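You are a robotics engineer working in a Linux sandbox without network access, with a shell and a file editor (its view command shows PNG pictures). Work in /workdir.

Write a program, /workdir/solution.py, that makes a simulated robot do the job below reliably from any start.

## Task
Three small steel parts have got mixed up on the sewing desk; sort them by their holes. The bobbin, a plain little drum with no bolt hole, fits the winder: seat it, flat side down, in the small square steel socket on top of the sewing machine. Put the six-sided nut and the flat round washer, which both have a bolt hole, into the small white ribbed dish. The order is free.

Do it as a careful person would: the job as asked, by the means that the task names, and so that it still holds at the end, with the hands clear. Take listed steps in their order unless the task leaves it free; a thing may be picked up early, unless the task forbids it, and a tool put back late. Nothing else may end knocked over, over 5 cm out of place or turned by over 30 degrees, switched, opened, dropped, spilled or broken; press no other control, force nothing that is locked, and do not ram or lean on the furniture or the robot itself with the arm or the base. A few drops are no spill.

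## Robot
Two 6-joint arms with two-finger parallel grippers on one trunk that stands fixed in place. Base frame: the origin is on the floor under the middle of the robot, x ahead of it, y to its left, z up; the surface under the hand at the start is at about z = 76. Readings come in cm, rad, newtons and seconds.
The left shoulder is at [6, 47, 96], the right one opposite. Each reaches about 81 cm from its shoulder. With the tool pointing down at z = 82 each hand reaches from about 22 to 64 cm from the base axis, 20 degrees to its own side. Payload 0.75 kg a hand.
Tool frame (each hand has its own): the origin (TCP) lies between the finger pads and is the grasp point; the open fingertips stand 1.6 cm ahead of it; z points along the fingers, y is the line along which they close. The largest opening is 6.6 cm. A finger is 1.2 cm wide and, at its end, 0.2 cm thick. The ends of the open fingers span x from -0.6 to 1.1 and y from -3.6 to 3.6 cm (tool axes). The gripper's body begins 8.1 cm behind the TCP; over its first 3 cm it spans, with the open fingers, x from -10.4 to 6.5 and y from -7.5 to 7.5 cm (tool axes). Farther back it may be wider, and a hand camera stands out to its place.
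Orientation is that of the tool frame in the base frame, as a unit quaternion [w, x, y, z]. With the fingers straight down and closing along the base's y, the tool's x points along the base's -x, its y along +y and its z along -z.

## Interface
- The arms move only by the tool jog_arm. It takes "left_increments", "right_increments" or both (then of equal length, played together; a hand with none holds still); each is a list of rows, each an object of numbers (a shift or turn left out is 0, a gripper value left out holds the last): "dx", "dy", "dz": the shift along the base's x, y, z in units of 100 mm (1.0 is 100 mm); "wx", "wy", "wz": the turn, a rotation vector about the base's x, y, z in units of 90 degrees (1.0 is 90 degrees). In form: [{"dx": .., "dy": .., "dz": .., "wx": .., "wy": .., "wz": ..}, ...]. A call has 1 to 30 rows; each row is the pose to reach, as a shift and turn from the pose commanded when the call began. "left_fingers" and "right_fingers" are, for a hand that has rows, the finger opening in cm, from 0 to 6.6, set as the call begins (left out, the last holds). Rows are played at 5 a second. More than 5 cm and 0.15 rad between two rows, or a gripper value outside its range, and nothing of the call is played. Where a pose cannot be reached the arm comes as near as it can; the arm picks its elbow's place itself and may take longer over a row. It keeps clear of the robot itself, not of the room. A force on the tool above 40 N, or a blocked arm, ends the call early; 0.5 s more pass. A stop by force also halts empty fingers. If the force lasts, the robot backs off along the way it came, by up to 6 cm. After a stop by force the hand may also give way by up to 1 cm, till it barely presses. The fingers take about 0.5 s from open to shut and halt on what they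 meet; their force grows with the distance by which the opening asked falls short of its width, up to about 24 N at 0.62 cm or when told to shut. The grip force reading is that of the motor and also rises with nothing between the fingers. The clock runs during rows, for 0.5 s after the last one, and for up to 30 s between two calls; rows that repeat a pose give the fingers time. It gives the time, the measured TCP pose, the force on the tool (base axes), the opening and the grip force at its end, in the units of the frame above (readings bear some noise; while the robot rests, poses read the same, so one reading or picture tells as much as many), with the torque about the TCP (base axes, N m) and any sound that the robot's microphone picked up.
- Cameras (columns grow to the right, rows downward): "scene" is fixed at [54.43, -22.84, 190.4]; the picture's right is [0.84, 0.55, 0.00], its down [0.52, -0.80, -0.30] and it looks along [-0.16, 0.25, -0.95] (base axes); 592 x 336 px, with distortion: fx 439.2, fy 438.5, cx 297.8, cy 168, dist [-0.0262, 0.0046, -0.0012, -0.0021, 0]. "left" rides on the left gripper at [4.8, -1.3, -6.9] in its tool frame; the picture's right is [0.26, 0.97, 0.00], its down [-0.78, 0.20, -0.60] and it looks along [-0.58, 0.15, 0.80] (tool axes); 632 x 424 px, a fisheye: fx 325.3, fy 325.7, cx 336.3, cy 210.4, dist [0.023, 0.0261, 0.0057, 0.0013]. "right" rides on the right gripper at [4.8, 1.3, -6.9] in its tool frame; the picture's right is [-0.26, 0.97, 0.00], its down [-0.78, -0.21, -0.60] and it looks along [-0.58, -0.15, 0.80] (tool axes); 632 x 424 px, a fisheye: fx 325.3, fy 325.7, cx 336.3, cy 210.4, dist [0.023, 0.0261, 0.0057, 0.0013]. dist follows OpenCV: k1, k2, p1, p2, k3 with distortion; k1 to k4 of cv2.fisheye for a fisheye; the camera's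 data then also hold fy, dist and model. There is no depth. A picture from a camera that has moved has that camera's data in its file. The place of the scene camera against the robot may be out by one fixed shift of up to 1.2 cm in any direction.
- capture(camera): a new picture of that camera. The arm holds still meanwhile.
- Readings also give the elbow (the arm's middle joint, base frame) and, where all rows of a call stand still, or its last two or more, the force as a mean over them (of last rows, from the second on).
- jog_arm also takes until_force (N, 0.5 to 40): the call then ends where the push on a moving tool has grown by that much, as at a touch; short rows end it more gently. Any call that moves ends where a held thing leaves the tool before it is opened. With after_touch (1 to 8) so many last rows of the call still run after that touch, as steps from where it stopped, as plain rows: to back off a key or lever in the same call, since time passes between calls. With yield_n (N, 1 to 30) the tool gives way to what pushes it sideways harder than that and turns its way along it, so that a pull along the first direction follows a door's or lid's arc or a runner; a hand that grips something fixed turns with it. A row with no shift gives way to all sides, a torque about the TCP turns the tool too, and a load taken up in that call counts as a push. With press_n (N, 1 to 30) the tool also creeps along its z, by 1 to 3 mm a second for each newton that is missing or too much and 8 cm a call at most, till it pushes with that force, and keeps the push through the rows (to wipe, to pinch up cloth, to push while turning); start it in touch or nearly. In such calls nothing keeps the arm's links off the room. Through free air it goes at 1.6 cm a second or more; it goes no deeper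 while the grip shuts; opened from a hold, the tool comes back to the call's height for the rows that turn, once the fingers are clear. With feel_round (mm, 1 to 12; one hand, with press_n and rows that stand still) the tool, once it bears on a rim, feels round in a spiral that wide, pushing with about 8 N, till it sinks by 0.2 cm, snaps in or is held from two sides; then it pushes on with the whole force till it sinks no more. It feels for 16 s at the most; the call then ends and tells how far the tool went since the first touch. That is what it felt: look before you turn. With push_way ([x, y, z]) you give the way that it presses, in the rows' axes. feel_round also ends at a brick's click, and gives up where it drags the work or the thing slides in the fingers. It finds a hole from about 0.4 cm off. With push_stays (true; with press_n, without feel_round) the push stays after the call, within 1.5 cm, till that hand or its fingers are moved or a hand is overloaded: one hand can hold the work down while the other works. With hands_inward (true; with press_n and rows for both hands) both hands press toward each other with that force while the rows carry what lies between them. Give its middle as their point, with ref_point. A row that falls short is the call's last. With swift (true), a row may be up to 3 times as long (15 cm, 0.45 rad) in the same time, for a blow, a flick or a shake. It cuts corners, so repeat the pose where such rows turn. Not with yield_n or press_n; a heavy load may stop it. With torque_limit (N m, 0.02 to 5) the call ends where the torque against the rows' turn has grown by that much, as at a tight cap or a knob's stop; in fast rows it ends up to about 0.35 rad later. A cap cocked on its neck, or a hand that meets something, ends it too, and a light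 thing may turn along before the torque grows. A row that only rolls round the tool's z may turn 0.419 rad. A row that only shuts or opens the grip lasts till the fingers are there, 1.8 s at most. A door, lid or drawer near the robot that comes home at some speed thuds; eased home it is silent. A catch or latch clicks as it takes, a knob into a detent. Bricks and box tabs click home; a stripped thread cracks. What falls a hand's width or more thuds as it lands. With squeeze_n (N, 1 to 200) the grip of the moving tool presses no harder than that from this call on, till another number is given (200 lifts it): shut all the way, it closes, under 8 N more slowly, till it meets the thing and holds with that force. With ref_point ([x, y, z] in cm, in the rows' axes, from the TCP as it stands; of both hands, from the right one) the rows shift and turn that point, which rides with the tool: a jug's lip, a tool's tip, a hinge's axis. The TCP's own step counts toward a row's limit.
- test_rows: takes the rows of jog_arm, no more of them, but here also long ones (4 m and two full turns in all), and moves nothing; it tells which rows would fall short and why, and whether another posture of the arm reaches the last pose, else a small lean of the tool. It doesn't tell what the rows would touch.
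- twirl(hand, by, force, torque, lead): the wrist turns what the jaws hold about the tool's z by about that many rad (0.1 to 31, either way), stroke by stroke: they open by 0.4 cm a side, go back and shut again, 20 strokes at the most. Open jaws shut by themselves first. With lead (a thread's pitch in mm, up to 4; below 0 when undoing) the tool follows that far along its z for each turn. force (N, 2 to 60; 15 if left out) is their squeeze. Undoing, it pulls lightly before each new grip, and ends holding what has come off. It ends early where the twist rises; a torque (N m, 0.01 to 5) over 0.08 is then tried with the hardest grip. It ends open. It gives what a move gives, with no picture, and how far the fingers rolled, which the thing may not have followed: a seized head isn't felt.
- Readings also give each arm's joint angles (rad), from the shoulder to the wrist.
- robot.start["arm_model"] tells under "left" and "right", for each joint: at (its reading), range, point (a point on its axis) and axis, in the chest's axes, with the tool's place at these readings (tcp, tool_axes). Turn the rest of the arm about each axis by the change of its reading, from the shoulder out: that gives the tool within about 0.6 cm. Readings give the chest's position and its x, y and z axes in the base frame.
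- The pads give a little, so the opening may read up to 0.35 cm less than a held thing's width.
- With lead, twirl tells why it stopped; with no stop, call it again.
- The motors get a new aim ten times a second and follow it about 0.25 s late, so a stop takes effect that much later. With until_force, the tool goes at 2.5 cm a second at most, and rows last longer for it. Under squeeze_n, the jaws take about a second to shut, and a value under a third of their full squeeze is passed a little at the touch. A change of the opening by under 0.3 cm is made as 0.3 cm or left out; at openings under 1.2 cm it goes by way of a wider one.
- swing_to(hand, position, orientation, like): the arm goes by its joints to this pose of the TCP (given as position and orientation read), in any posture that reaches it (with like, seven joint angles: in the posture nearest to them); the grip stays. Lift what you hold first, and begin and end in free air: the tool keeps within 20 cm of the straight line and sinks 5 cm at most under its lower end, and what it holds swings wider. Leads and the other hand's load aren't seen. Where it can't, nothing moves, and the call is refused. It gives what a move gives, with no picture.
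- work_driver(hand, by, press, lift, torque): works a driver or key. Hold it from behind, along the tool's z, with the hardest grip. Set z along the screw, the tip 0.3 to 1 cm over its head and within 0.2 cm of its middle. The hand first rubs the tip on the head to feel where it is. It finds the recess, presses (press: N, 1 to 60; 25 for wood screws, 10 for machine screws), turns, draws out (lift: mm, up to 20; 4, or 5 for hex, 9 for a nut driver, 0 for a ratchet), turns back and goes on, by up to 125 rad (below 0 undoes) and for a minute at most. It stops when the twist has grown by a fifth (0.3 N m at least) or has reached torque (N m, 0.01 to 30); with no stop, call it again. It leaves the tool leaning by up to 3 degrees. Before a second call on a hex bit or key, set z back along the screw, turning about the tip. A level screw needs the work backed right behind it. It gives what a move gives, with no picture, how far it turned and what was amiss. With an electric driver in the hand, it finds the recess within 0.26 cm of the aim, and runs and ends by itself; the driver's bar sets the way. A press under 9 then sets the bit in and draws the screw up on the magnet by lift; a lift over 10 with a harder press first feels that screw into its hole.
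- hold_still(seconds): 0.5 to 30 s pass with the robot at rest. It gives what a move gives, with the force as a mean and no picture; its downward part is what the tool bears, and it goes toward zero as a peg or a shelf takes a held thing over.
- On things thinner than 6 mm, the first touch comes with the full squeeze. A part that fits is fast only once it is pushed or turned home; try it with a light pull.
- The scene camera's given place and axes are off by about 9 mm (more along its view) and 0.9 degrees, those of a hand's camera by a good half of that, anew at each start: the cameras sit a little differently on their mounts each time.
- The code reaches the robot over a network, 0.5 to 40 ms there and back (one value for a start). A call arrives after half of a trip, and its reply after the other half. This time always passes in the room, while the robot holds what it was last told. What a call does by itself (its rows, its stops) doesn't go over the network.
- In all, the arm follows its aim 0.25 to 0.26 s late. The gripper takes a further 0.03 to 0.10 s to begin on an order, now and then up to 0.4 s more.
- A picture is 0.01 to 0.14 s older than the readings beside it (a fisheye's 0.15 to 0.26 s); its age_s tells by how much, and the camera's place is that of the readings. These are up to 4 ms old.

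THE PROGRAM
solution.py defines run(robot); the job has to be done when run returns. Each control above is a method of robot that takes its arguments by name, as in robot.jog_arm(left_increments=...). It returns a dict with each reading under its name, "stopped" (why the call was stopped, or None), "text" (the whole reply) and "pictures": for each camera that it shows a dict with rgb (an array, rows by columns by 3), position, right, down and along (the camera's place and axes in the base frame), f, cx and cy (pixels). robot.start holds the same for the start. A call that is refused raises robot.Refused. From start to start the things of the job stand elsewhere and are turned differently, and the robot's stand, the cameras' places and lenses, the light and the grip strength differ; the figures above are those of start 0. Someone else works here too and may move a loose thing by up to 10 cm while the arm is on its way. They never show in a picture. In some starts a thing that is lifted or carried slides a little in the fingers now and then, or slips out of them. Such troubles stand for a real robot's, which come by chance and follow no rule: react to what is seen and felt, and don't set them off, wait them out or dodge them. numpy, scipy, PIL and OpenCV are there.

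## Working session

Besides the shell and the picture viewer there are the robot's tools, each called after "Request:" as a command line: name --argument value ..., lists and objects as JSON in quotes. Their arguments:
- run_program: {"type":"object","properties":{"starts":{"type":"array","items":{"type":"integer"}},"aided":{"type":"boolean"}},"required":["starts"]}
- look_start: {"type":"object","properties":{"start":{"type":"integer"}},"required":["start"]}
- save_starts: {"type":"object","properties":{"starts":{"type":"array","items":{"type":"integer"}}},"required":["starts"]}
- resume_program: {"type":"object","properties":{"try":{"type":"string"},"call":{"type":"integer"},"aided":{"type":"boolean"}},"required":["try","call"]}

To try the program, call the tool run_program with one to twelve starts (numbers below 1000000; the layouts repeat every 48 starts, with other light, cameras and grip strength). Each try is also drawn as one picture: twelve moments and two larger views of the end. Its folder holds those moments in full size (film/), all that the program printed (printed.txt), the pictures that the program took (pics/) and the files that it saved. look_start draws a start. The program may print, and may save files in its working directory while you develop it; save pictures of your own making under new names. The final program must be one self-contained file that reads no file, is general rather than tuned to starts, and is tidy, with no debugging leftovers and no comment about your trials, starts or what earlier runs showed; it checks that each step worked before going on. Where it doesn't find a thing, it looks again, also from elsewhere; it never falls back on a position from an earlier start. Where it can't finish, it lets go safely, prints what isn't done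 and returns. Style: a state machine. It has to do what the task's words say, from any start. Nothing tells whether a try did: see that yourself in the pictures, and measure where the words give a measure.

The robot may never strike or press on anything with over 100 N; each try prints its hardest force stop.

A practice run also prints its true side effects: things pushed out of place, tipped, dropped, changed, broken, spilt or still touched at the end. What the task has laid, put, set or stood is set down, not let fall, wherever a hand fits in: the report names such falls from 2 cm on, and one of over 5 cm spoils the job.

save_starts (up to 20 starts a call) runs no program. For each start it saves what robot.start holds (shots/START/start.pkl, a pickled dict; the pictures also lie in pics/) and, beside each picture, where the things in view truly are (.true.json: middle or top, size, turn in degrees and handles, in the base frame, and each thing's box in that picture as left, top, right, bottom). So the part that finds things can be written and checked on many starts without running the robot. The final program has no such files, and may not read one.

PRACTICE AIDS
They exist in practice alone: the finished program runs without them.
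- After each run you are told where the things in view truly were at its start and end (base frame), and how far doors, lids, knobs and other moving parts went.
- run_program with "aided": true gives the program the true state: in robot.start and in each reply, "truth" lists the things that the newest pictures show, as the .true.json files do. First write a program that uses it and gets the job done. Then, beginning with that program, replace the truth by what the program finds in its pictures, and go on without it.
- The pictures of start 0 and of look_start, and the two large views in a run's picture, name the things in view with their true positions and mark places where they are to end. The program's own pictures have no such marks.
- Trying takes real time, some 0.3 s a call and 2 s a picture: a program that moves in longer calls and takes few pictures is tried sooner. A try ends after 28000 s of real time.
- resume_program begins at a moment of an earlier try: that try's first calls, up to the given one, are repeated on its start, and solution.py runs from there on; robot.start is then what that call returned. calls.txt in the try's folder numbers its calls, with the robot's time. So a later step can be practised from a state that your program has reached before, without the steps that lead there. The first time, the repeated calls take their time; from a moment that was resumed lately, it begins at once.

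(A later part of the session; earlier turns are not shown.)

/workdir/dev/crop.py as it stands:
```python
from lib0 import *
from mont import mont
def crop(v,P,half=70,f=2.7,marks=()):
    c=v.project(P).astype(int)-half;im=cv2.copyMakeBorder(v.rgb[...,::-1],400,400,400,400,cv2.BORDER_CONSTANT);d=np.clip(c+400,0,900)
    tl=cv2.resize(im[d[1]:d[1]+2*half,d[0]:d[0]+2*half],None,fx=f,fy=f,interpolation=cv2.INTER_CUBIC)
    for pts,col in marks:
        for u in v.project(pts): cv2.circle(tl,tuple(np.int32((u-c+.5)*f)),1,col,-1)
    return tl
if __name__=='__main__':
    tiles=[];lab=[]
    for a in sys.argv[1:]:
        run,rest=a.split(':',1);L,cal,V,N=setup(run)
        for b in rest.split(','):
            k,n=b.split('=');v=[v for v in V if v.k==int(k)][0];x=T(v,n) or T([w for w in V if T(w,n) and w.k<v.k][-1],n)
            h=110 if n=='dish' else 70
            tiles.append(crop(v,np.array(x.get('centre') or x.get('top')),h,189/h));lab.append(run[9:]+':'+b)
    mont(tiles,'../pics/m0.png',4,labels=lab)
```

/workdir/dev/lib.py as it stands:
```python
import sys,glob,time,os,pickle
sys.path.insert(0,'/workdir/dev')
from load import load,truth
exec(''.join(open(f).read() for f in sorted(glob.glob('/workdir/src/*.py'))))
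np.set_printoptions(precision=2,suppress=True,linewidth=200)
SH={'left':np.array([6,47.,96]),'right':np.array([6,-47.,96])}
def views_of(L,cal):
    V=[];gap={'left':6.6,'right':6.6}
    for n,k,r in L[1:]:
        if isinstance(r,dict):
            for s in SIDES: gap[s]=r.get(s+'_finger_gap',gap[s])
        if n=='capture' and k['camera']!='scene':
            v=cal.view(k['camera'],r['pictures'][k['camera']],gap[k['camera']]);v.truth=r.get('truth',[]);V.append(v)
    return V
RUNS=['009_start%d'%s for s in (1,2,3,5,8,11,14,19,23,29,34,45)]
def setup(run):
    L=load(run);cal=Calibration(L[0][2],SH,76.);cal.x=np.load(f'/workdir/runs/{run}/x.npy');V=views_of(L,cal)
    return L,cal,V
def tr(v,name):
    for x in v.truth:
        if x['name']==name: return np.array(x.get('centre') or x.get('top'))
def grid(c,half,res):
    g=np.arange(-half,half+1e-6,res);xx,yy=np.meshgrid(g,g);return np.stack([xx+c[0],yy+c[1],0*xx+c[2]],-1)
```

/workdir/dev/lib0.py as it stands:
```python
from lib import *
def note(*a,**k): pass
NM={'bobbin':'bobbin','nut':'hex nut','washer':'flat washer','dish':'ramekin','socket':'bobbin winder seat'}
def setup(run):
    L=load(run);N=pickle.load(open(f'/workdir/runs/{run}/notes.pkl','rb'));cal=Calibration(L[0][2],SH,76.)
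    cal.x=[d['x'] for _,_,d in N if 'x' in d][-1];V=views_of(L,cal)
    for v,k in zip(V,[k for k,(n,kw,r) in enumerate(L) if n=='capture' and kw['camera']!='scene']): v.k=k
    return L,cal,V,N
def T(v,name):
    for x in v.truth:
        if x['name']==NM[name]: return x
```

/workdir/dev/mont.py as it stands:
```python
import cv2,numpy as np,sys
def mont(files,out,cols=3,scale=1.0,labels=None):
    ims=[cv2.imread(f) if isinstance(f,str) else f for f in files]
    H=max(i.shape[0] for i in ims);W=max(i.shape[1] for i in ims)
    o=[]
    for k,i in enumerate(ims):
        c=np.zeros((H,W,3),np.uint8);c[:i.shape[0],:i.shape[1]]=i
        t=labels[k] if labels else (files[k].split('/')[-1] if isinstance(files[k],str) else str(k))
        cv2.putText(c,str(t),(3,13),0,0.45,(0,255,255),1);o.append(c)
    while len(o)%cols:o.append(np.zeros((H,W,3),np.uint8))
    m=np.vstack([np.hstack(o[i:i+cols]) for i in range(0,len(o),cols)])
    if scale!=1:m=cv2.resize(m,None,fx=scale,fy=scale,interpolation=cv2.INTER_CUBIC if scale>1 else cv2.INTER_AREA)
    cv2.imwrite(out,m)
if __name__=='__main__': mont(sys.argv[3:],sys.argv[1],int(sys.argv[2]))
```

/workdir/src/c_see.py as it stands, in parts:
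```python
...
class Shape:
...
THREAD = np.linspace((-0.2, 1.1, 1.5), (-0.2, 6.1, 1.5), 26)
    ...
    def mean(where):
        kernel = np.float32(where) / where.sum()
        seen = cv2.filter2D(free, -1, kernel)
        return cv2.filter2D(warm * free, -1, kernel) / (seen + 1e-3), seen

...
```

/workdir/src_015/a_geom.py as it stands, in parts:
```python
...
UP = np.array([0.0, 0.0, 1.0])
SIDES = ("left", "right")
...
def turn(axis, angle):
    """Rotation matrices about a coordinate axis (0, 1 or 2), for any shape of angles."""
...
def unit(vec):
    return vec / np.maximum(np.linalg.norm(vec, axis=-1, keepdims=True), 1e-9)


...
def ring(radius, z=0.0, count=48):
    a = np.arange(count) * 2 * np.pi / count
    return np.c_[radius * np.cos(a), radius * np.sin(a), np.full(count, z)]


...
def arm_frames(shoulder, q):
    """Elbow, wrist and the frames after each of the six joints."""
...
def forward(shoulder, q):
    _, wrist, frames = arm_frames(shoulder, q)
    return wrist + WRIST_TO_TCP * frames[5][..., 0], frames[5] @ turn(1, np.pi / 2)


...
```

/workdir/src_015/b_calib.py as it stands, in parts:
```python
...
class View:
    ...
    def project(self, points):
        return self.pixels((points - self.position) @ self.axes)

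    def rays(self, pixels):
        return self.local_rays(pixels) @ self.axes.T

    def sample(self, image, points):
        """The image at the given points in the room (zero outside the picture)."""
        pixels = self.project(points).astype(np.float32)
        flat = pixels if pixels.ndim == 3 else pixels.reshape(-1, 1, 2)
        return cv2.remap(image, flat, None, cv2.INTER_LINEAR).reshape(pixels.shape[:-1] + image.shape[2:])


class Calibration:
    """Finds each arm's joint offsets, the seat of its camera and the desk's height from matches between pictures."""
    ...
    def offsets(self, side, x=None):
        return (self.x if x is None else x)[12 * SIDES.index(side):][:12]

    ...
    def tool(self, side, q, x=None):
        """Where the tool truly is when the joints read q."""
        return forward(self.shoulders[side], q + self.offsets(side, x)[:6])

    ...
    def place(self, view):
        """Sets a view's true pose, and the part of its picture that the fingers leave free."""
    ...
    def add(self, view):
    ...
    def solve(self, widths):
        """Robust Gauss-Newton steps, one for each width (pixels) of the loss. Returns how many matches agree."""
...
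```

View /workdir/pics/m0.png

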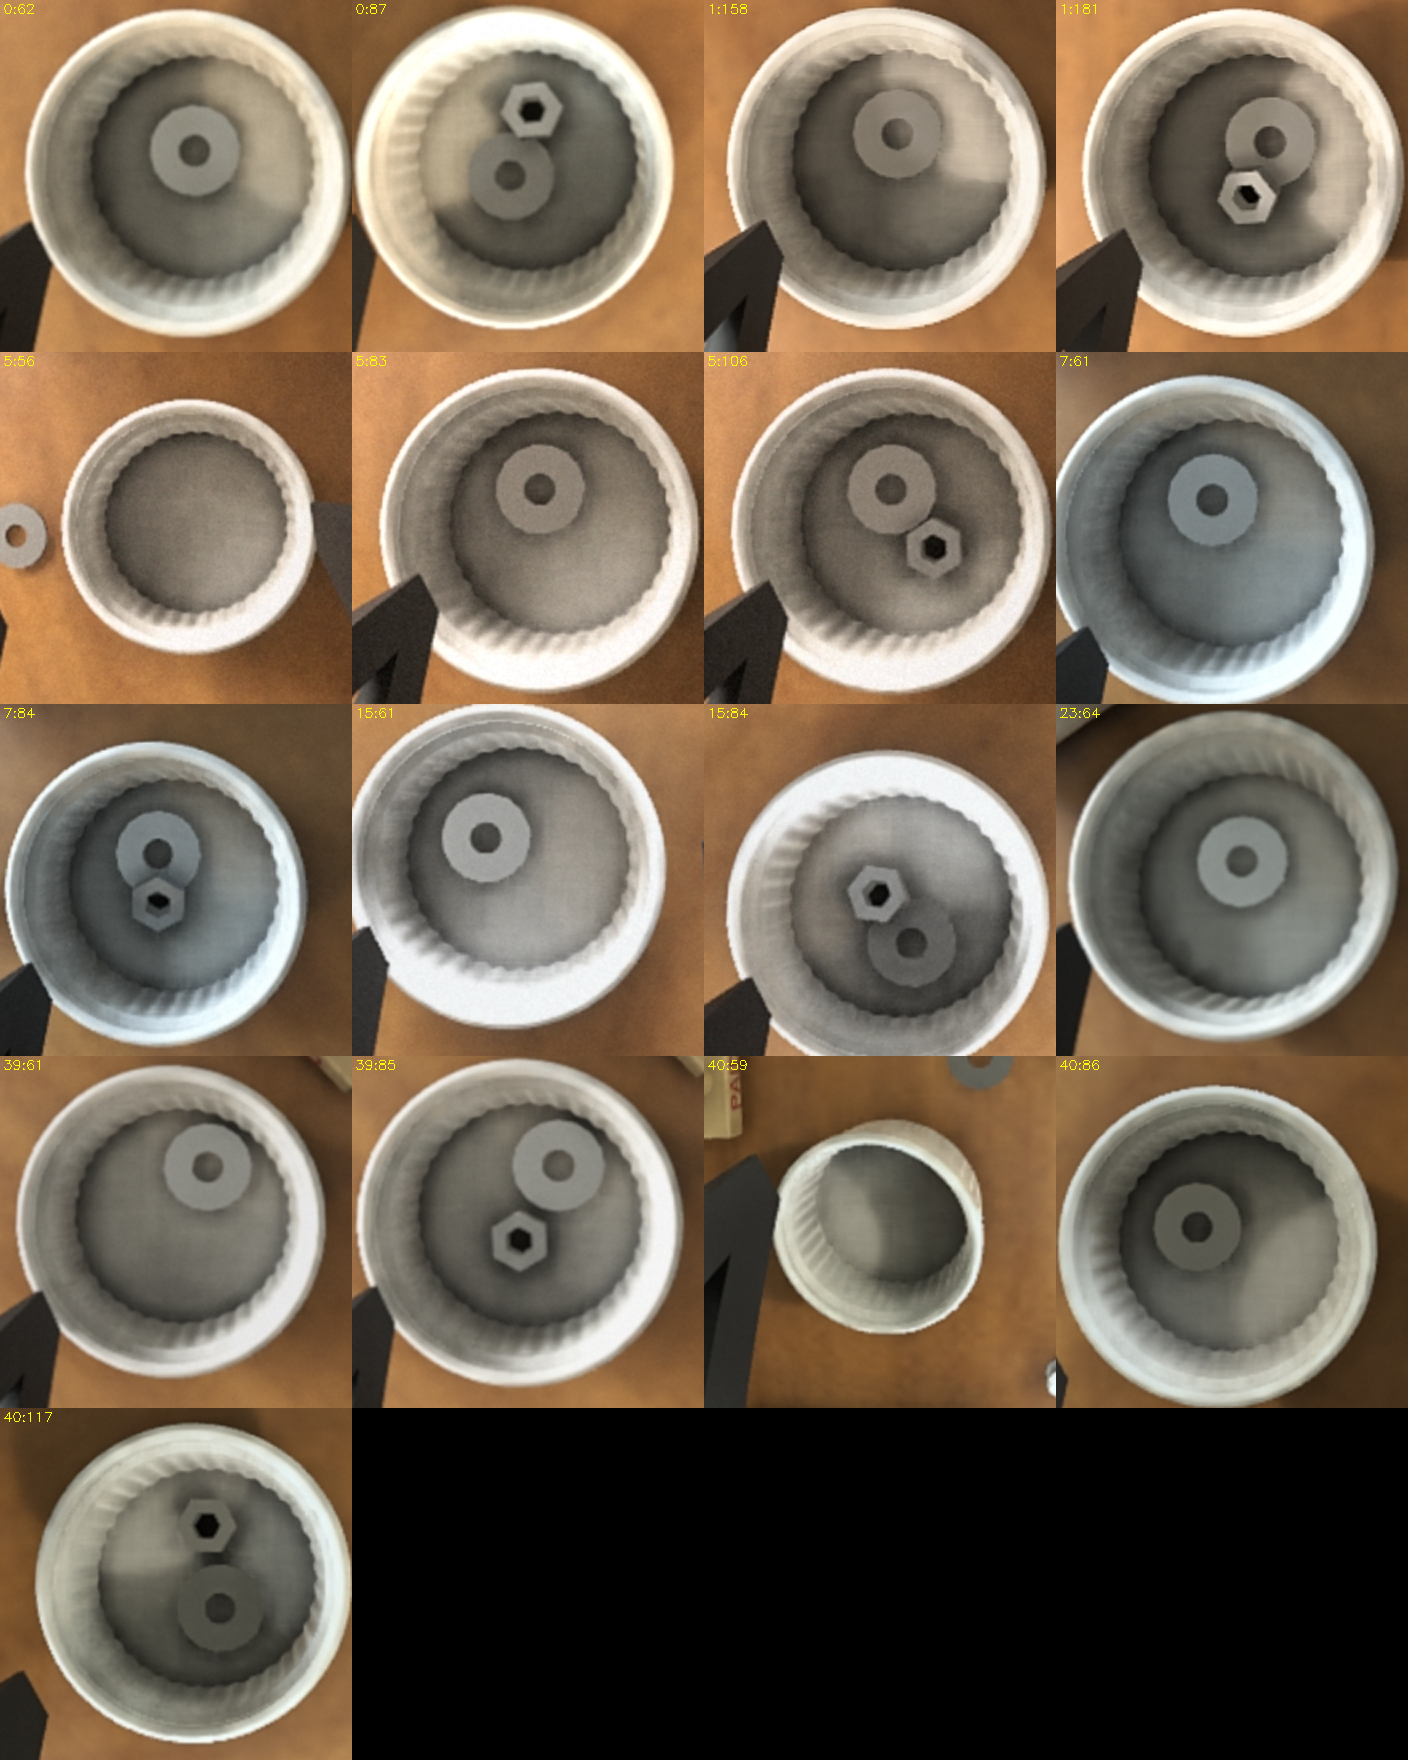

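```bash
cd /workdir/dev && cat > tov.py <<'E'
from lib0 import *
from crop import crop
from mont import mont
def sq(r,z): 
    t=np.linspace(-r,r,14);return np.vstack([np.c_[t,0*t+s*r,0*t+z] for s in(-1,1)]+[np.c_[0*t+s*r,t,0*t+z] for s in(-1,1)])
tl=[];lab=[]
for a in sys.argv[1:]:
    run,rest=a.split(':');L,cal,V,N=setup(run)
    so=[x['socket'] for k,_,x in N if 'socket' in x][-1];k1,held=[(k,x['held']) for k,_,x in N if 'held' in x][-1]
    g=[v for v in V if v.k==k1][0];up=cal.tool(g.side,g.q)[1][2]
    for k in map(int,rest.split(',')):
        v=[v for v in V if v.k==k][0];tcp,ax=cal.tool(v.side,v.q);b=tcp+ax@held;R=Rotation.align_vectors([ax@up],[UP])[0].as_matrix()
        m=[(so[:3]+np.vstack([sq(1.25,.6),sq(1.55,.6)])@turn(2,so[3]).T,(0,255,0)),(so[:3]+THREAD[:8]@turn(2,so[3]).T,(255,0,0))]
        if v.gap<2.3: m.append((b+np.vstack([ring(1.04,0,24),ring(1.04,1.2,24)])@R.T,(0,255,255)))
        tl.append(crop(v,(so[:3]+b)/2+.6*UP if v.gap<2.3 else so[:3]+.6*UP,85,3,m));lab.append(run[9:]+':%d'%k)
mont(tl,'../pics/m0.png',3,labels=lab)
E
python tov.py 016_start0:116 016_start1:210 016_start5:135 016_start7:119 016_start15:114 016_start39:114 016_start40:144 016_start15:123 016_start39:136
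```

```text
(no output)
```

View /workdir/pics/m0.png

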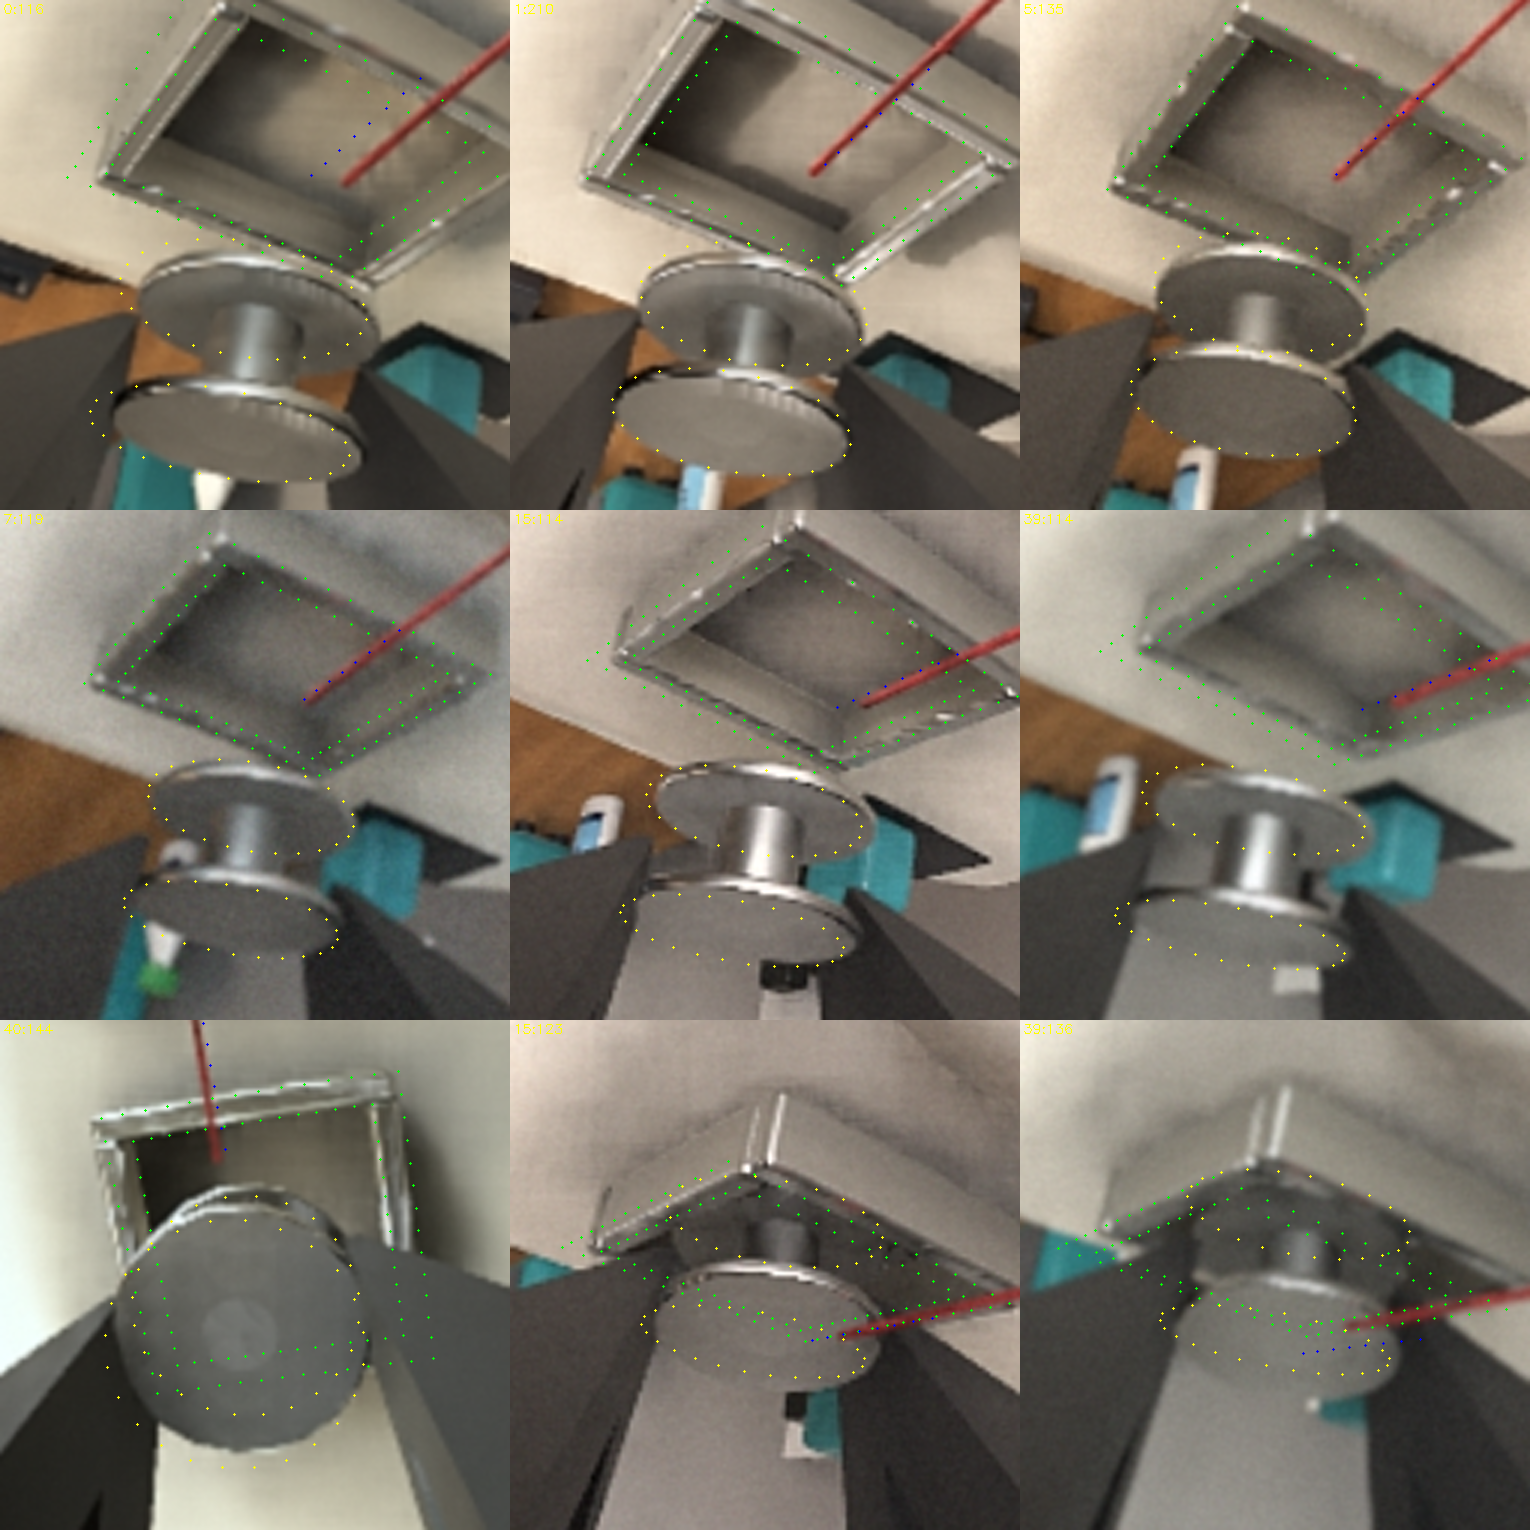

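```bash
cd /workdir/dev && python - <<'E'
from lib0 import *
a=[]
for s in (0,15,39):
    L,cal,V,N=setup('016_start%d'%s);k=[k for k,_,x in N if 'socket' in x][-1]
    a.append('016_start%d:'%s+','.join(str(v.k) for v in [v for v in V if v.k<=k][-3:]))
os.system('python tov.py '+' '.join(a))
E
sed -n 1,73p ba2.py | cut -c1-220
```

```text
import sys;sys.path.insert(0,'dev')
from cam import *;from kin import *
import scipy.sparse as sp, scipy.sparse.linalg as sl
from scipy.optimize import least_squares
run=sys.argv[1]
V,tracks,masks=pickle.load(open(f'runs/{run}/tracks.pkl','rb'))
n=len(V);P0=np.array([v['cam'].p for v in V]);R0=np.array([v['cam'].R for v in V])
ci=np.array([a[0] for t in tracks for a in t]);pi=np.array([k for k,t in enumerate(tracks) for a in t])
uv=np.array([V[a[0]]['uv'][a[1]] for t in tracks for a in t]);rc=V[0]['cam'].rayc(uv)
e1=np.cross([0,1,0],rc);e1/=np.linalg.norm(e1,axis=1)[:,None];B=np.stack([e1,np.cross(rc,e1)],1)*325
P,R=P0.copy(),R0.copy()
def tri(w):
    d=np.einsum('nij,nj->ni',R[ci],rc);A=(np.eye(3)-d[:,:,None]*d[:,None])*w[:,None,None]
    M=np.zeros((len(tracks),3,3));b=np.zeros((len(tracks),3));np.add.at(M,pi,A);np.add.at(b,pi,np.einsum('nij,nj->ni',A,P[ci]))
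    t=np.clip((76-P[ci,2])/np.minimum(d[:,2],-0.2),5,80);g=P[ci]+d*t[:,None];G=np.zeros_like(b);G[pi]=g
    return np.linalg.solve(M+0.01*np.eye(3),(b+0.01*G)[...,None])[...,0]
w=np.ones(len(ci));X=tri(w)
def sk(v):
    z=0*v[:,0];return np.stack([np.stack([z,-v[:,2],v[:,1]],1),np.stack([v[:,2],z,-v[:,0]],1),np.stack([-v[:,1],v[:,0],z],1)],1)
for it in range(60):
    c=max(0.7,20*0.85**it)
    D=X[pi]-P[ci];dist=np.linalg.norm(D,axis=1);u=D/dist[:,None]
    BW=np.einsum('nkj,nij->nki',B,R[ci]);r=np.einsum('nki,ni->nk',BW,u)
    JX=np.einsum('nki,nij->nkj',BW,np.eye(3)-u[:,:,None]*u[:,None])/dist[:,None,None]
    JR=np.einsum('nki,nij->nkj',BW,sk(u));JC=np.concatenate([-JX,JR],2)
    e=np.linalg.norm(r,axis=1);w=1/(1+(e/c)**2)**2/c**2*(np.einsum('ni,nij,nj->n',u,R[ci],rc)>0)
    m=len(tracks);Hp=np.zeros((m,3,3));gp=np.zeros((m,3));Hc=np.zeros((n,6,6));gc=np.zeros((n,6))
    np.add.at(Hp,pi,np.einsum('n,nki,nkj->nij',w,JX,JX));np.add.at(gp,pi,np.einsum('n,nki,nk->ni',w,JX,r))
    np.add.at(Hc,ci,np.einsum('n,nki,nkj->nij',w,JC,JC));np.add.at(gc,ci,np.einsum('n,nki,nk->ni',w,JC,r))
    W=np.einsum('n,nki,nkj->nij',w,JC,JX)
    pw=np.r_[[1/1.**2]*3,[1/0.06**2]*3];Hc+=np.diag(pw);gc+=pw*np.c_[P-P0,Rot.from_matrix(R@R0.transpose(0,2,1)).as_rotvec()]
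    Hp+=np.eye(3)*0.02
    Wm=sp.coo_matrix((W.ravel(),((ci[:,None,None]*6+np.arange(6)[:,None]+np.zeros(3,int)).ravel(),(pi[:,None,None]*3+np.arange(3)+np.zeros((6,1),int)).ravel())),shape=(6*n,3*m)).tocsr()
    Hi=sp.bsr_matrix((np.linalg.inv(Hp),np.arange(m),np.arange(m+1))).tocsr()
    S=sp.block_diag(list(Hc)).toarray()-(Wm@Hi@Wm.T).toarray()
    dc=np.linalg.solve(S,-(gc.ravel()-Wm@(Hi@gp.ravel())));dx=Hi@(-gp.ravel()-Wm.T@dc)
    dc=dc.reshape(n,6);P=P+dc[:,:3];R=Rot.from_rotvec(dc[:,3:]).as_matrix()@R;X=X+dx.reshape(m,3)
print('med err',np.median(e),'inl',(e<1.5).mean())
good=np.bincount(pi,e<1.5)>=3;sig=np.sqrt(np.linalg.eigvalsh(np.linalg.inv(Hp))[:,2]);good&=sig<0.3
sel=good&(abs(X[:,2]-76)<1.5)&(X[:,0]>27)&(X[:,0]<80)
f=least_squares(lambda a:X[sel,2]-a[0]-a[1]*(X[sel,0]-40)-a[2]*X[sel,1],[76,0,0],loss='cauchy',f_scale=0.05)
print('plane',f.x,np.median(abs(f.fun)),sel.sum())
nn=np.array([-f.x[1],-f.x[2],1]);nn/=np.linalg.norm(nn);Q=Rot.from_rotvec(np.cross(nn,[0,0,1])).as_matrix()
o=np.array([40,0,f.x[0]]);T=lambda A:(A-o)@Q.T+[40,0,76]
X,P,R=T(X),T(P),Q@R
for k,v in enumerate(V): v['cam'].p0,v['cam'].R0=P0[k],R0[k];v['cam'].p,v['cam'].R=P[k],R[k]
def ortho(c,ctr,half=2.5,res=0.025):
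    g=np.arange(-half,half+1e-6,res);xx,yy=np.meshgrid(g,g);u=c.proj(np.c_[xx.ravel()+ctr[0],yy.ravel()+ctr[1],0*xx.ravel()+ctr[2]]).astype(np.float32).reshape(len(g),len(g),2)
    return cv2.remap(c.rgb,u,None,cv2.INTER_CUBIC).astype(float),cv2.remap(masks[c.h].astype(np.float32),u,None,cv2.INTER_LINEAR),g
TR={'bobbin':([35.4,12,77.2],1.05),'nut':([35.1,3.8,76.8],.9),'washer':([44.1,-2,76.2],1.5),'bat1':([38,-30,76.7],0),'bat2':([38,-34,76.7],0),'sock':([52.2,8,102.7],0)}
ims=[];A=[];Bt=[]
for nm,(ctr,rad) in TR.items():
    acc=0;ww=0
    for v in V:
        c=v['cam'];c.h=v['h'];d=np.array(ctr)-c.p
        if d@c.R[:,2]<0:continue
        im,mk,g=ortho(c,ctr,3)
        if mk[60:180,60:180].mean()<0.95: continue
        if nm!='sock' and (im[...,0]-im[...,2]).mean()<35: continue
        wt=mk/np.linalg.norm(d)**2;acc=acc+im*wt[...,None];ww=ww+wt
    im=acc/(ww[...,None]+1e-12);ims.append(np.uint8(np.clip(im,0,255))[:,:,::-1].copy());cv2.drawMarker(ims[-1],(120,120),(0,255,0))
    if rad:
        s=(im[...,0]-im[...,2])/(im[...,0]+im[...,2]+1);k=circle([0,0,0],rad/0.025)
        ker=np.zeros((161,161),np.float32);cv2.circle(ker,(80,80),int(rad/.025)+8,1,-1);cv2.circle(ker,(80,80),int(rad/.025),-1,-1);cv2.circle(ker,(80,80),int(rad/.025)-8,0,-1)
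        sc=cv2.filter2D(s.astype(np.float32),-1,ker);iy,ix=np.unravel_index(sc.argmax(),sc.shape)
        A.append([ctr[0]+g[ix],ctr[1]+g[iy]]);Bt.append(ctr[:2]);print(nm,g[ix],g[iy])
from mont import mont
mont(ims,'pics/m0.png',3,2)
A=np.array(A)@[1,1j];Bt=np.array(Bt)@[1,1j];a=((Bt-Bt.mean())*(A-A.mean()).conj()).sum()/(abs(A-A.mean())**2).sum();print('scale',abs(a),'rot',np.degrees(np.angle(a)),abs(a*(A-A.mean())+Bt.mean()-Bt))
Q=rz(np.angle(a));T=lambda Z:abs(a)*(Z-[A.mean().real,A.mean().imag,76])@Q.T+[Bt.mean().real,Bt.mean().imag,76]
X=T(X)
for v in V: c=v['cam'];c.p=T(c.p);c.R=Q@c.R;v.pop('d')
pickle.dump((V,X[good],masks),open(f'runs/{run}/ba.pkl','wb'))
```

View /workdir/pics/m0.png

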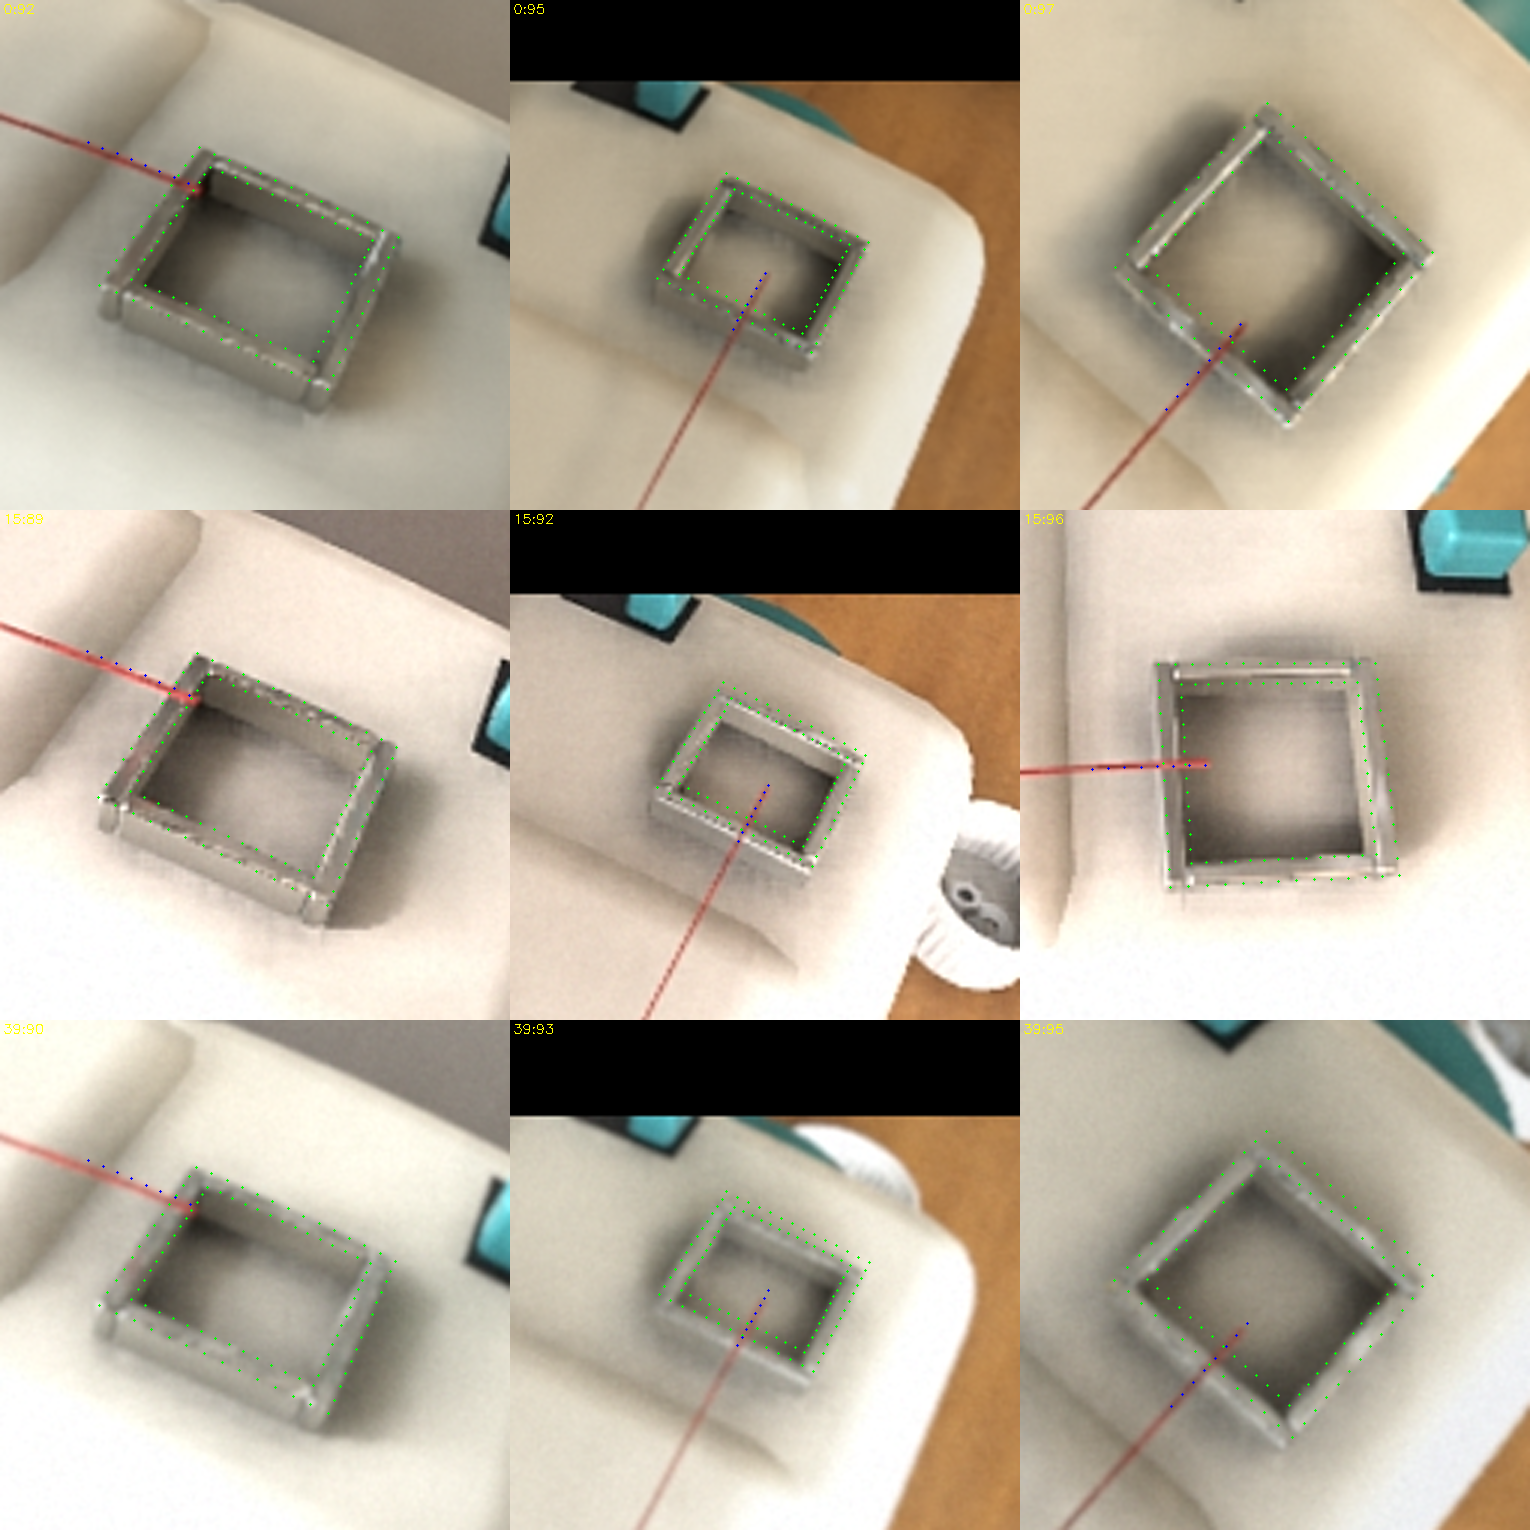

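```bash
cd /workdir/dev && cat > thr.py <<'E'
from lib0 import *
def redness(rgb):
    r,g,b=np.moveaxis(rgb.astype(np.float32),-1,0);return (r-g-0.5*(g-b))/(r+g+b+20)
def tip_ray(v,tip,yaw,reach=0.8):
    red=redness(v.rgb);ray=unit(tip-v.position);a=unit(np.cross(ray,UP));b=np.cross(ray,a);along=turn(2,yaw)@[0,1,0]
    t=np.arange(-0.39,0.4,0.02)
    for r,c in((reach,0.04),(0.08,0.005)):
        g=np.arange(-r,r+c/2,c);P=(tip+g[:,None,None]*a+g[:,None]*b).reshape(-1,3)
        s=v.sample(red,P[:,None]+t[:,None]*along)@np.sign(t)/20;tip=P[s.argmax()]
    return tip,s.max()
def tri(E,D):
    A=np.eye(3)-D[:,:,None]*D[:,None];return np.linalg.solve(A.sum(0),np.einsum('nij,nj->i',A,E))
def obs(run):
    L,cal,V,N=setup(run);k0,so=[(k,x['socket']) for k,_,x in N if 'socket' in x][-1];tip=so[:3]+turn(2,so[3])@THREAD[0];O=[]
    for v in V:
        if v.k>k0-9 and np.linalg.norm(v.position-tip)<25 and v.sample(v.free,tip[None])[0]>.5:
            p,s=tip_ray(v,tip,so[3])
            if s>.04: O.append((v,v.project(p),s))
    return L,cal,V,N,so,O
if __name__=='__main__':
  for d in sorted(glob.glob(f'/workdir/runs/{sys.argv[1]}_start*'),key=lambda s:int(s.split('start')[1])):
    run=d[14:]
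    if 'socket' not in open(d+'/notes.txt').read(): continue
    L,cal,V,N,so,O=obs(run);E=np.array([v.position for v,_,_ in O]);D=np.array([v.rays(u) for v,u,_ in O]);X=tri(E[:3],D[:3])
    print(run,'tip in socket frame',(X-so[:3])@turn(2,so[3]))
    print('    ',' | '.join('%d s%.2f %s'%(v.k,s,((u-v.project(X))*np.linalg.norm(X-v.position)/325)) for v,u,s in O))
E
python thr.py 016
```

```text
016_start0 tip in socket frame [-0.22  0.97  1.4 ]
     92 s0.23 [ 0.12 -0.  ] | 95 s0.06 [0.01 0.03] | 97 s0.14 [-0.04  0.09] | 114 s0.19 [0.27 0.1 ] | 116 s0.25 [0.31 0.1 ] | 132 s0.21 [-0.36  0.88] | 135 s0.22 [-0.61  0.43] | 141 s0.16 [ 0.02 -0.05]
016_start1 tip in socket frame [-0.25  1.08  1.65]
     185 s0.19 [0.   0.03] | 188 s0.05 [-0.02 -0.05] | 190 s0.14 [-0.01  0.04] | 208 s0.17 [-0.03 -0.01] | 210 s0.27 [-0.05 -0.02] | 238 s0.14 [-0.03  0.  ] | 241 s0.15 [-0.03 -0.02] | 247 s0.17 [0.02 0.05]
016_start5 tip in socket frame [-0.21  0.99  1.39]
     110 s0.22 [0.08 0.  ] | 113 s0.06 [0.   0.01] | 115 s0.16 [-0.03  0.06] | 133 s0.19 [0.05 0.08] | 135 s0.23 [0.05 0.09] | 144 s0.22 [0.06 0.1 ] | 146 s0.25 [0.05 0.08] | 151 s0.21 [-0.02 -0.02]
016_start7 tip in socket frame [-0.18  0.94  1.45]
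     89 s0.16 [0.01 0.06] | 94 s0.14 [-0.    0.04] | 117 s0.14 [0.04 0.06] | 119 s0.17 [0.07 0.01] | 127 s0.17 [0.04 0.02] | 129 s0.21 [-0.88  0.75] | 135 s0.19 [-0.07 -0.01]
016_start15 tip in socket frame [-0.15  0.99  1.36]
     89 s0.23 [ 0.06 -0.  ] | 92 s0.11 [0.03 0.05] | 96 s0.20 [-0.04 -0.02] | 112 s0.20 [0.21 0.02] | 114 s0.21 [0.24 0.05] | 123 s0.25 [0.24 0.06] | 125 s0.22 [0.25 0.05] | 131 s0.23 [-0.05 -0.03]
016_start39 tip in socket frame [-0.15  1.06  1.25]
     90 s0.16 [ 0.12 -0.04] | 93 s0.06 [0.   0.06] | 95 s0.10 [-0.01  0.06] | 112 s0.19 [0.17 0.14] | 114 s0.24 [0.2  0.14] | 136 s0.16 [0.46 0.68] | 138 s0.15 [0.24 0.15] | 144 s0.22 [-0.01 -0.07]
016_start40 tip in socket frame [-0.36  1.03  1.38]
     119 s0.11 [0.06 0.  ] | 121 s0.20 [0.04 0.  ] | 123 s0.15 [0.06 0.04] | 142 s0.21 [0.08 0.05] | 144 s0.23 [0.07 0.07] | 154 s0.29 [0.08 0.04] | 156 s0.30 [0.09 0.04] | 161 s0.20 [0.05 0.1 ]
```

```bash
cd /workdir/dev && cat > t24.py <<'E'
from thr import *
def torques(q):
    q=np.asarray(q,float);el,wr,F=arm_frames(np.zeros(3),q);z=np.zeros_like(el)
    hand=wr+10*F[5][...,0];M=[(1.0,hand),(1.0,(el+wr)/2),(1.0,el/2)]
    out=[0*q[...,0]]
    for j,(p,ax,n) in enumerate([(z,F[1][...,1],3),(el,F[2][...,1],2),(wr,F[3][...,0],1),(wr,F[4][...,1],1)]):
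        out.append(sum(m*(np.cross(c-p,-UP)*ax).sum(-1) for m,c in M[:n])/[100,40,10,10][j])
    out.append((np.cross(F[5][...,2],-UP)*F[5][...,0]).sum(-1))
    return np.stack(out,-1)
class Flex(Calibration):
    SPREAD=np.r_[Calibration.SPREAD[:-1],np.tile(np.radians([.01,1,1,1,1,.5]),2),1.0]
    def tool(s,side,q,x=None):
        x=s.x if x is None else x
        return forward(s.shoulders[side],q+s.offsets(side,x)[:6]+x[24+6*SIDES.index(side):][:6]*torques(q))
for s in sys.argv[1:]:
    run='016_start'+s;L,cal,V,N,so,O=obs(run);side=O[0][0].side;k1=[k for k,_,x in N if 'held' in x][-1]
    O=[o for o in O if o[0].k<k1+7]
    def rep(tag,c):
        for v,_,_ in O: c.place(v)
        E=np.array([v.position for v,_,_ in O]);D=np.array([v.rays(u) for v,u,_ in O]);X=tri(E[:-2],D[:-2])
        print(s,tag,' '.join('%s'%(((u-v.project(X))*np.linalg.norm(X-v.position)/325)) for v,u,s in O),'mount',c.offsets(side)[6:9],np.degrees(c.offsets(side)[9:]),np.degrees(c.x[24:-1][6*SIDES.index(side):][:6]))
    rep('survey',cal)
    use=V[:16]+[v for v in V[16:] if v.side==side and v.k<k1 and v.k>O[0][0].k-1]
    x0=cal.x.copy()
    for v in use: cal.add(v)
    cal.solve([3,2,1,.7,.7,.7]);rep('more  ',cal)
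    f=Flex(L[0][2],SH,76.);f.x[:24]=x0[:24];f.x[-1]=x0[-1];f.views,f.matches=cal.views,cal.matches
    f.solve([3,2,1,.7,.7,.7]);rep('flex  ',f)
E
python t24.py 0 15 39 5 40
```

```text
0 survey [ 0.12 -0.  ] [0.01 0.03] [-0.04  0.09] [0.27 0.1 ] [0.31 0.1 ] mount [-0.39  0.38  0.9 ] [-0.56  0.05  0.05] []
0 more   [ 0.08 -0.  ] [0.01 0.02] [-0.03  0.06] [0.18 0.05] [0.21 0.04] mount [-0.38  0.32  0.98] [-0.62  0.02  0.05] []
0 flex   [0.1 0. ] [0.01 0.01] [-0.04  0.08] [0.18 0.07] [0.21 0.05] mount [-0.4   0.32  0.9 ] [-0.62  0.05  0.05] [ 0.    0.16  0.35 -0.12 -0.14 -0.02]
15 survey [ 0.06 -0.  ] [0.03 0.05] [-0.04 -0.02] [0.21 0.02] [0.24 0.05] mount [0.03 0.1  0.03] [-0.26 -0.07 -0.03] []
15 more   [0.04 0.  ] [0.02 0.01] [-0.04 -0.01] [0.12 0.01] [0.15 0.03] mount [0.04 0.04 0.07] [-0.32 -0.07 -0.02] []
15 flex   [0.04 0.  ] [0.02 0.02] [-0.03 -0.01] [0.13 0.01] [0.16 0.03] mount [0.04 0.05 0.08] [-0.31 -0.06 -0.02] [ 0.    0.07  0.04 -0.02 -0.05  0.06]
39 survey [ 0.12 -0.04] [0.   0.06] [-0.01  0.06] [0.17 0.14] [0.2  0.14] mount [0.24 0.19 0.25] [-0.03 -0.33 -0.04] []
39 more   [ 0.08 -0.02] [0.   0.02] [-0.01  0.06] [0.03 0.1 ] [0.06 0.1 ] mount [0.27 0.1  0.29] [-0.15 -0.37 -0.03] []
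39 flex   [ 0.08 -0.02] [0.01 0.01] [-0.02  0.06] [0.   0.13] [0.03 0.12] mount [0.22 0.09 0.28] [-0.14 -0.3  -0.03] [ 0.    0.36  0.23 -0.05 -0.12  0.16]
5 survey [0.08 0.  ] [0.   0.01] [-0.03  0.06] [0.05 0.08] [0.05 0.09] mount [ 0.01 -0.17  0.16] [ 0.2  -0.14  0.06] []
5 more   [0.06 0.  ] [0.   0.01] [-0.02  0.04] [0.08 0.  ] [0.07 0.01] mount [ 0.05 -0.17  0.18] [ 0.21 -0.17  0.06] []
5 flex   [0.06 0.01] [0. 0.] [-0.03  0.05] [0.08 0.01] [0.08 0.01] mount [ 0.06 -0.17  0.15] [ 0.2  -0.19  0.06] [ 0.    0.04 -0.14 -0.05 -0.05 -0.01]
40 survey [0.06 0.  ] [0.04 0.  ] [0.06 0.04] [0.08 0.05] [0.07 0.07] mount [-0.51  0.03  1.17] [-0.05 -0.   -0.06] []
40 more   [ 0.06 -0.01] [0.03 0.01] [0.05 0.03] [0.08 0.04] [0.07 0.05] mount [-0.49  0.03  1.2 ] [-0.03 -0.02 -0.06] []
40 flex   [ 0.08 -0.  ] [0.05 0.  ] [0.08 0.05] [0.1  0.04] [0.1  0.05] mount [-0.44  0.08  1.03] [ 0.02 -0.09 -0.06] [ 0.   -0.12  0.25 -0.21 -0.28  0.26]
```

```bash
cd /workdir/dev && cat > mt.py <<'E'
from thr import *
def grain(rgb,blur=0.8,soft=0.03):
    level=np.log(rgb.astype(np.float32)+10)
    gx,gy=(ndimage.gaussian_filter(level,(blur,blur,0),order) for order in((0,1,0),(1,0,0)))
    xx,yy,xy=(gx*gx).mean(2),(gy*gy).mean(2),(gx*gy).mean(2)
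    return np.dstack([xx-yy,2*xy])/((xx+yy+soft**2)**0.75*(xx+yy+0.3**2)**0.25)[...,None]
def grain2(rgb,blur=0.8,soft=0.03):
    level=np.log(rgb.astype(np.float32)+10)
    gx,gy=(ndimage.gaussian_filter(level,(blur,blur,0),order) for order in((0,1,0),(1,0,0)))
    xx,yy,xy=(gx*gx).mean(2),(gy*gy).mean(2),(gx*gy).mean(2)
    return np.dstack([xx-yy,2*xy])/(xx+yy+soft**2)[...,None]
def line_match(v,field,points,tangents,shifts):
    d=unit(v.project(points+0.01*tangents)-v.project(points));w=np.c_[d[:,1]**2-d[:,0]**2,-2*d[:,0]*d[:,1]]
    return (v.sample(field,points+shifts[:,None])*w).sum(-1).mean(-1)
def grid3(r,c):
    return np.stack(np.meshgrid(*[np.arange(-round(a/c),round(a/c)+1)*c for a in np.broadcast_to(r,3)]),-1).reshape(-1,3)
def bobbin_lines(eye,R=1.04,TH=0.12,H=1.2):
    n=ring(1.0,count=40);near=n@unit(eye*[1,1,0])>0
    P=[n*R+H*UP,(n*R+(H-TH)*UP)[near],(n*R+TH*UP),(n*R)[near]];Nn=[n,n[near],n,n[near]]
    P,Nn=np.vstack(P),np.vstack(Nn)
    s=(H-P[:,2])/(eye[2]-P[:,2]);hid=(np.linalg.norm((P+s[:,None]*(eye-P))[:,:2],axis=1)<R-0.02)&(P[:,2]<0.5)
    return P[~hid],np.cross(UP,Nn[~hid])
def fit_held(v,place,R=1.04,TH=.12,H=1.2,depth=0.4):
    f=grain(v.rgb);ray=unit(place+.6*UP-v.position);a=unit(np.cross(ray,UP));B=np.array([a,np.cross(ray,a),ray])
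    P,Tn=bobbin_lines(v.position-place,R,TH,H)
    for r,c in(((.5,.7,0),.04),((.06,.06,depth),.02)):
        g=grid3(r,c)@B;s=line_match(v,f,place+P,Tn,g);place=place+g[s.argmax()]
    return place,s.max(),B
if __name__=='__main__':
  from crop import crop
  from mont import mont
  tl=[]
  for s in (0,1,5,7,15,39,40):
    run='016_start%d'%s;L,cal,V,N,so,O=obs(run);k1,held=[(k,x['held']) for k,_,x in N if 'held' in x][-1]
    E=np.array([v.position for v,_,_ in O]);D=np.array([v.rays(u) for v,u,_ in O]);pre=np.array([v.k<k1 for v,_,_ in O]);X=tri(E[pre],D[pre])
    S=np.array([T(v,'socket') for v in V if T(v,'socket')][-1]['top']);Rm=turn(2,so[3])
    for v,u,_ in O:
        if k1<v.k<k1+7:
            tcp,ax=cal.tool(v.side,v.q);b=tcp+ax@held;true=np.array(T(v,'bobbin')['centre'])-.6*UP-S
            tip=v.position+v.rays(u)*np.linalg.norm(X-v.position)
            p0,s0,B=fit_held(v,b,depth=0);p,sc,B=fit_held(v,b)
            print(s,v.k,'tri',(true-b+X)@Rm,'img',(true-p0+tip)@Rm,'size',(true-p+tip)@Rm,'d',(p-b)@B.T,'%.2f'%sc)
    v=[v for v in V if k1<v.k<k1+7][-1];tl.append(crop(v,p+.6*UP,55,3.4,[(p+bobbin_lines(v.position-p)[0],(0,255,0))]))
  mont(tl,'../pics/m0.png',4)
E
python mt.py
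```

```text
0 114 tri [-0.29  0.75  1.38] img [-0.13  0.79  1.4 ] size [-0.29  1.08  1.55] d [-0.16 -0.02  0.36] 0.42
0 116 tri [-0.27  0.77  1.36] img [-0.14  0.82  1.38] size [-0.22  1.07  1.5 ] d [-0.16 -0.02  0.28] 0.44
1 208 tri [-0.17  0.98  1.54] img [-0.21  0.99  1.5 ] size [-0.26  1.12  1.58] d [-0.   -0.04  0.16] 0.47
1 210 tri [-0.08  0.96  1.52] img [-0.14  0.96  1.48] size [-0.21  1.12  1.57] d [ 0.   -0.04  0.2 ] 0.48
5 133 tri [-0.22  0.9   1.46] img [-0.17  0.9   1.46] size [-0.32  1.18  1.63] d [-0.04 -0.06  0.36] 0.46
5 135 tri [-0.24  0.87  1.38] img [-0.2   0.87  1.39] size [-0.3   1.09  1.52] d [-0.02 -0.06  0.28] 0.50
7 117 tri [-0.28  0.95  1.38] img [-0.19  0.91  1.5 ] size [-0.41  1.23  1.63] d [-0.06  0.02  0.4 ] 0.32
7 119 tri [-0.21  0.92  1.36] img [-0.13  0.92  1.45] size [-0.33  1.24  1.57] d [-0.06  0.02  0.4 ] 0.34
15 112 tri [-0.4   1.02  1.43] img [-0.32  1.05  1.5 ] size [-0.3   1.02  1.48] d [-0.12  0.08 -0.04] 0.39
15 114 tri [-0.37  1.04  1.44] img [-0.28  1.09  1.52] size [-0.27  1.07  1.51] d [-0.14  0.08 -0.02] 0.37
39 112 tri [-0.2   0.81  1.31] img [-0.1   0.81  1.42] size [-0.26  1.07  1.52] d [-0.1   0.02  0.32] 0.34
39 114 tri [-0.22  0.81  1.32] img [-0.12  0.84  1.44] size [-0.25  1.05  1.51] d [-0.12  0.02  0.26] 0.34
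40 142 tri [-0.19  1.14  1.44] img [-0.2   0.97  1.47] size [-0.21  1.    1.63] d [-0.04  0.16  0.16] 0.46
40 144 tri [-0.11  1.12  1.4 ] img [-0.15  0.92  1.45] size [-0.1   0.95  1.6 ] d [-0.    0.16  0.16] 0.44
```

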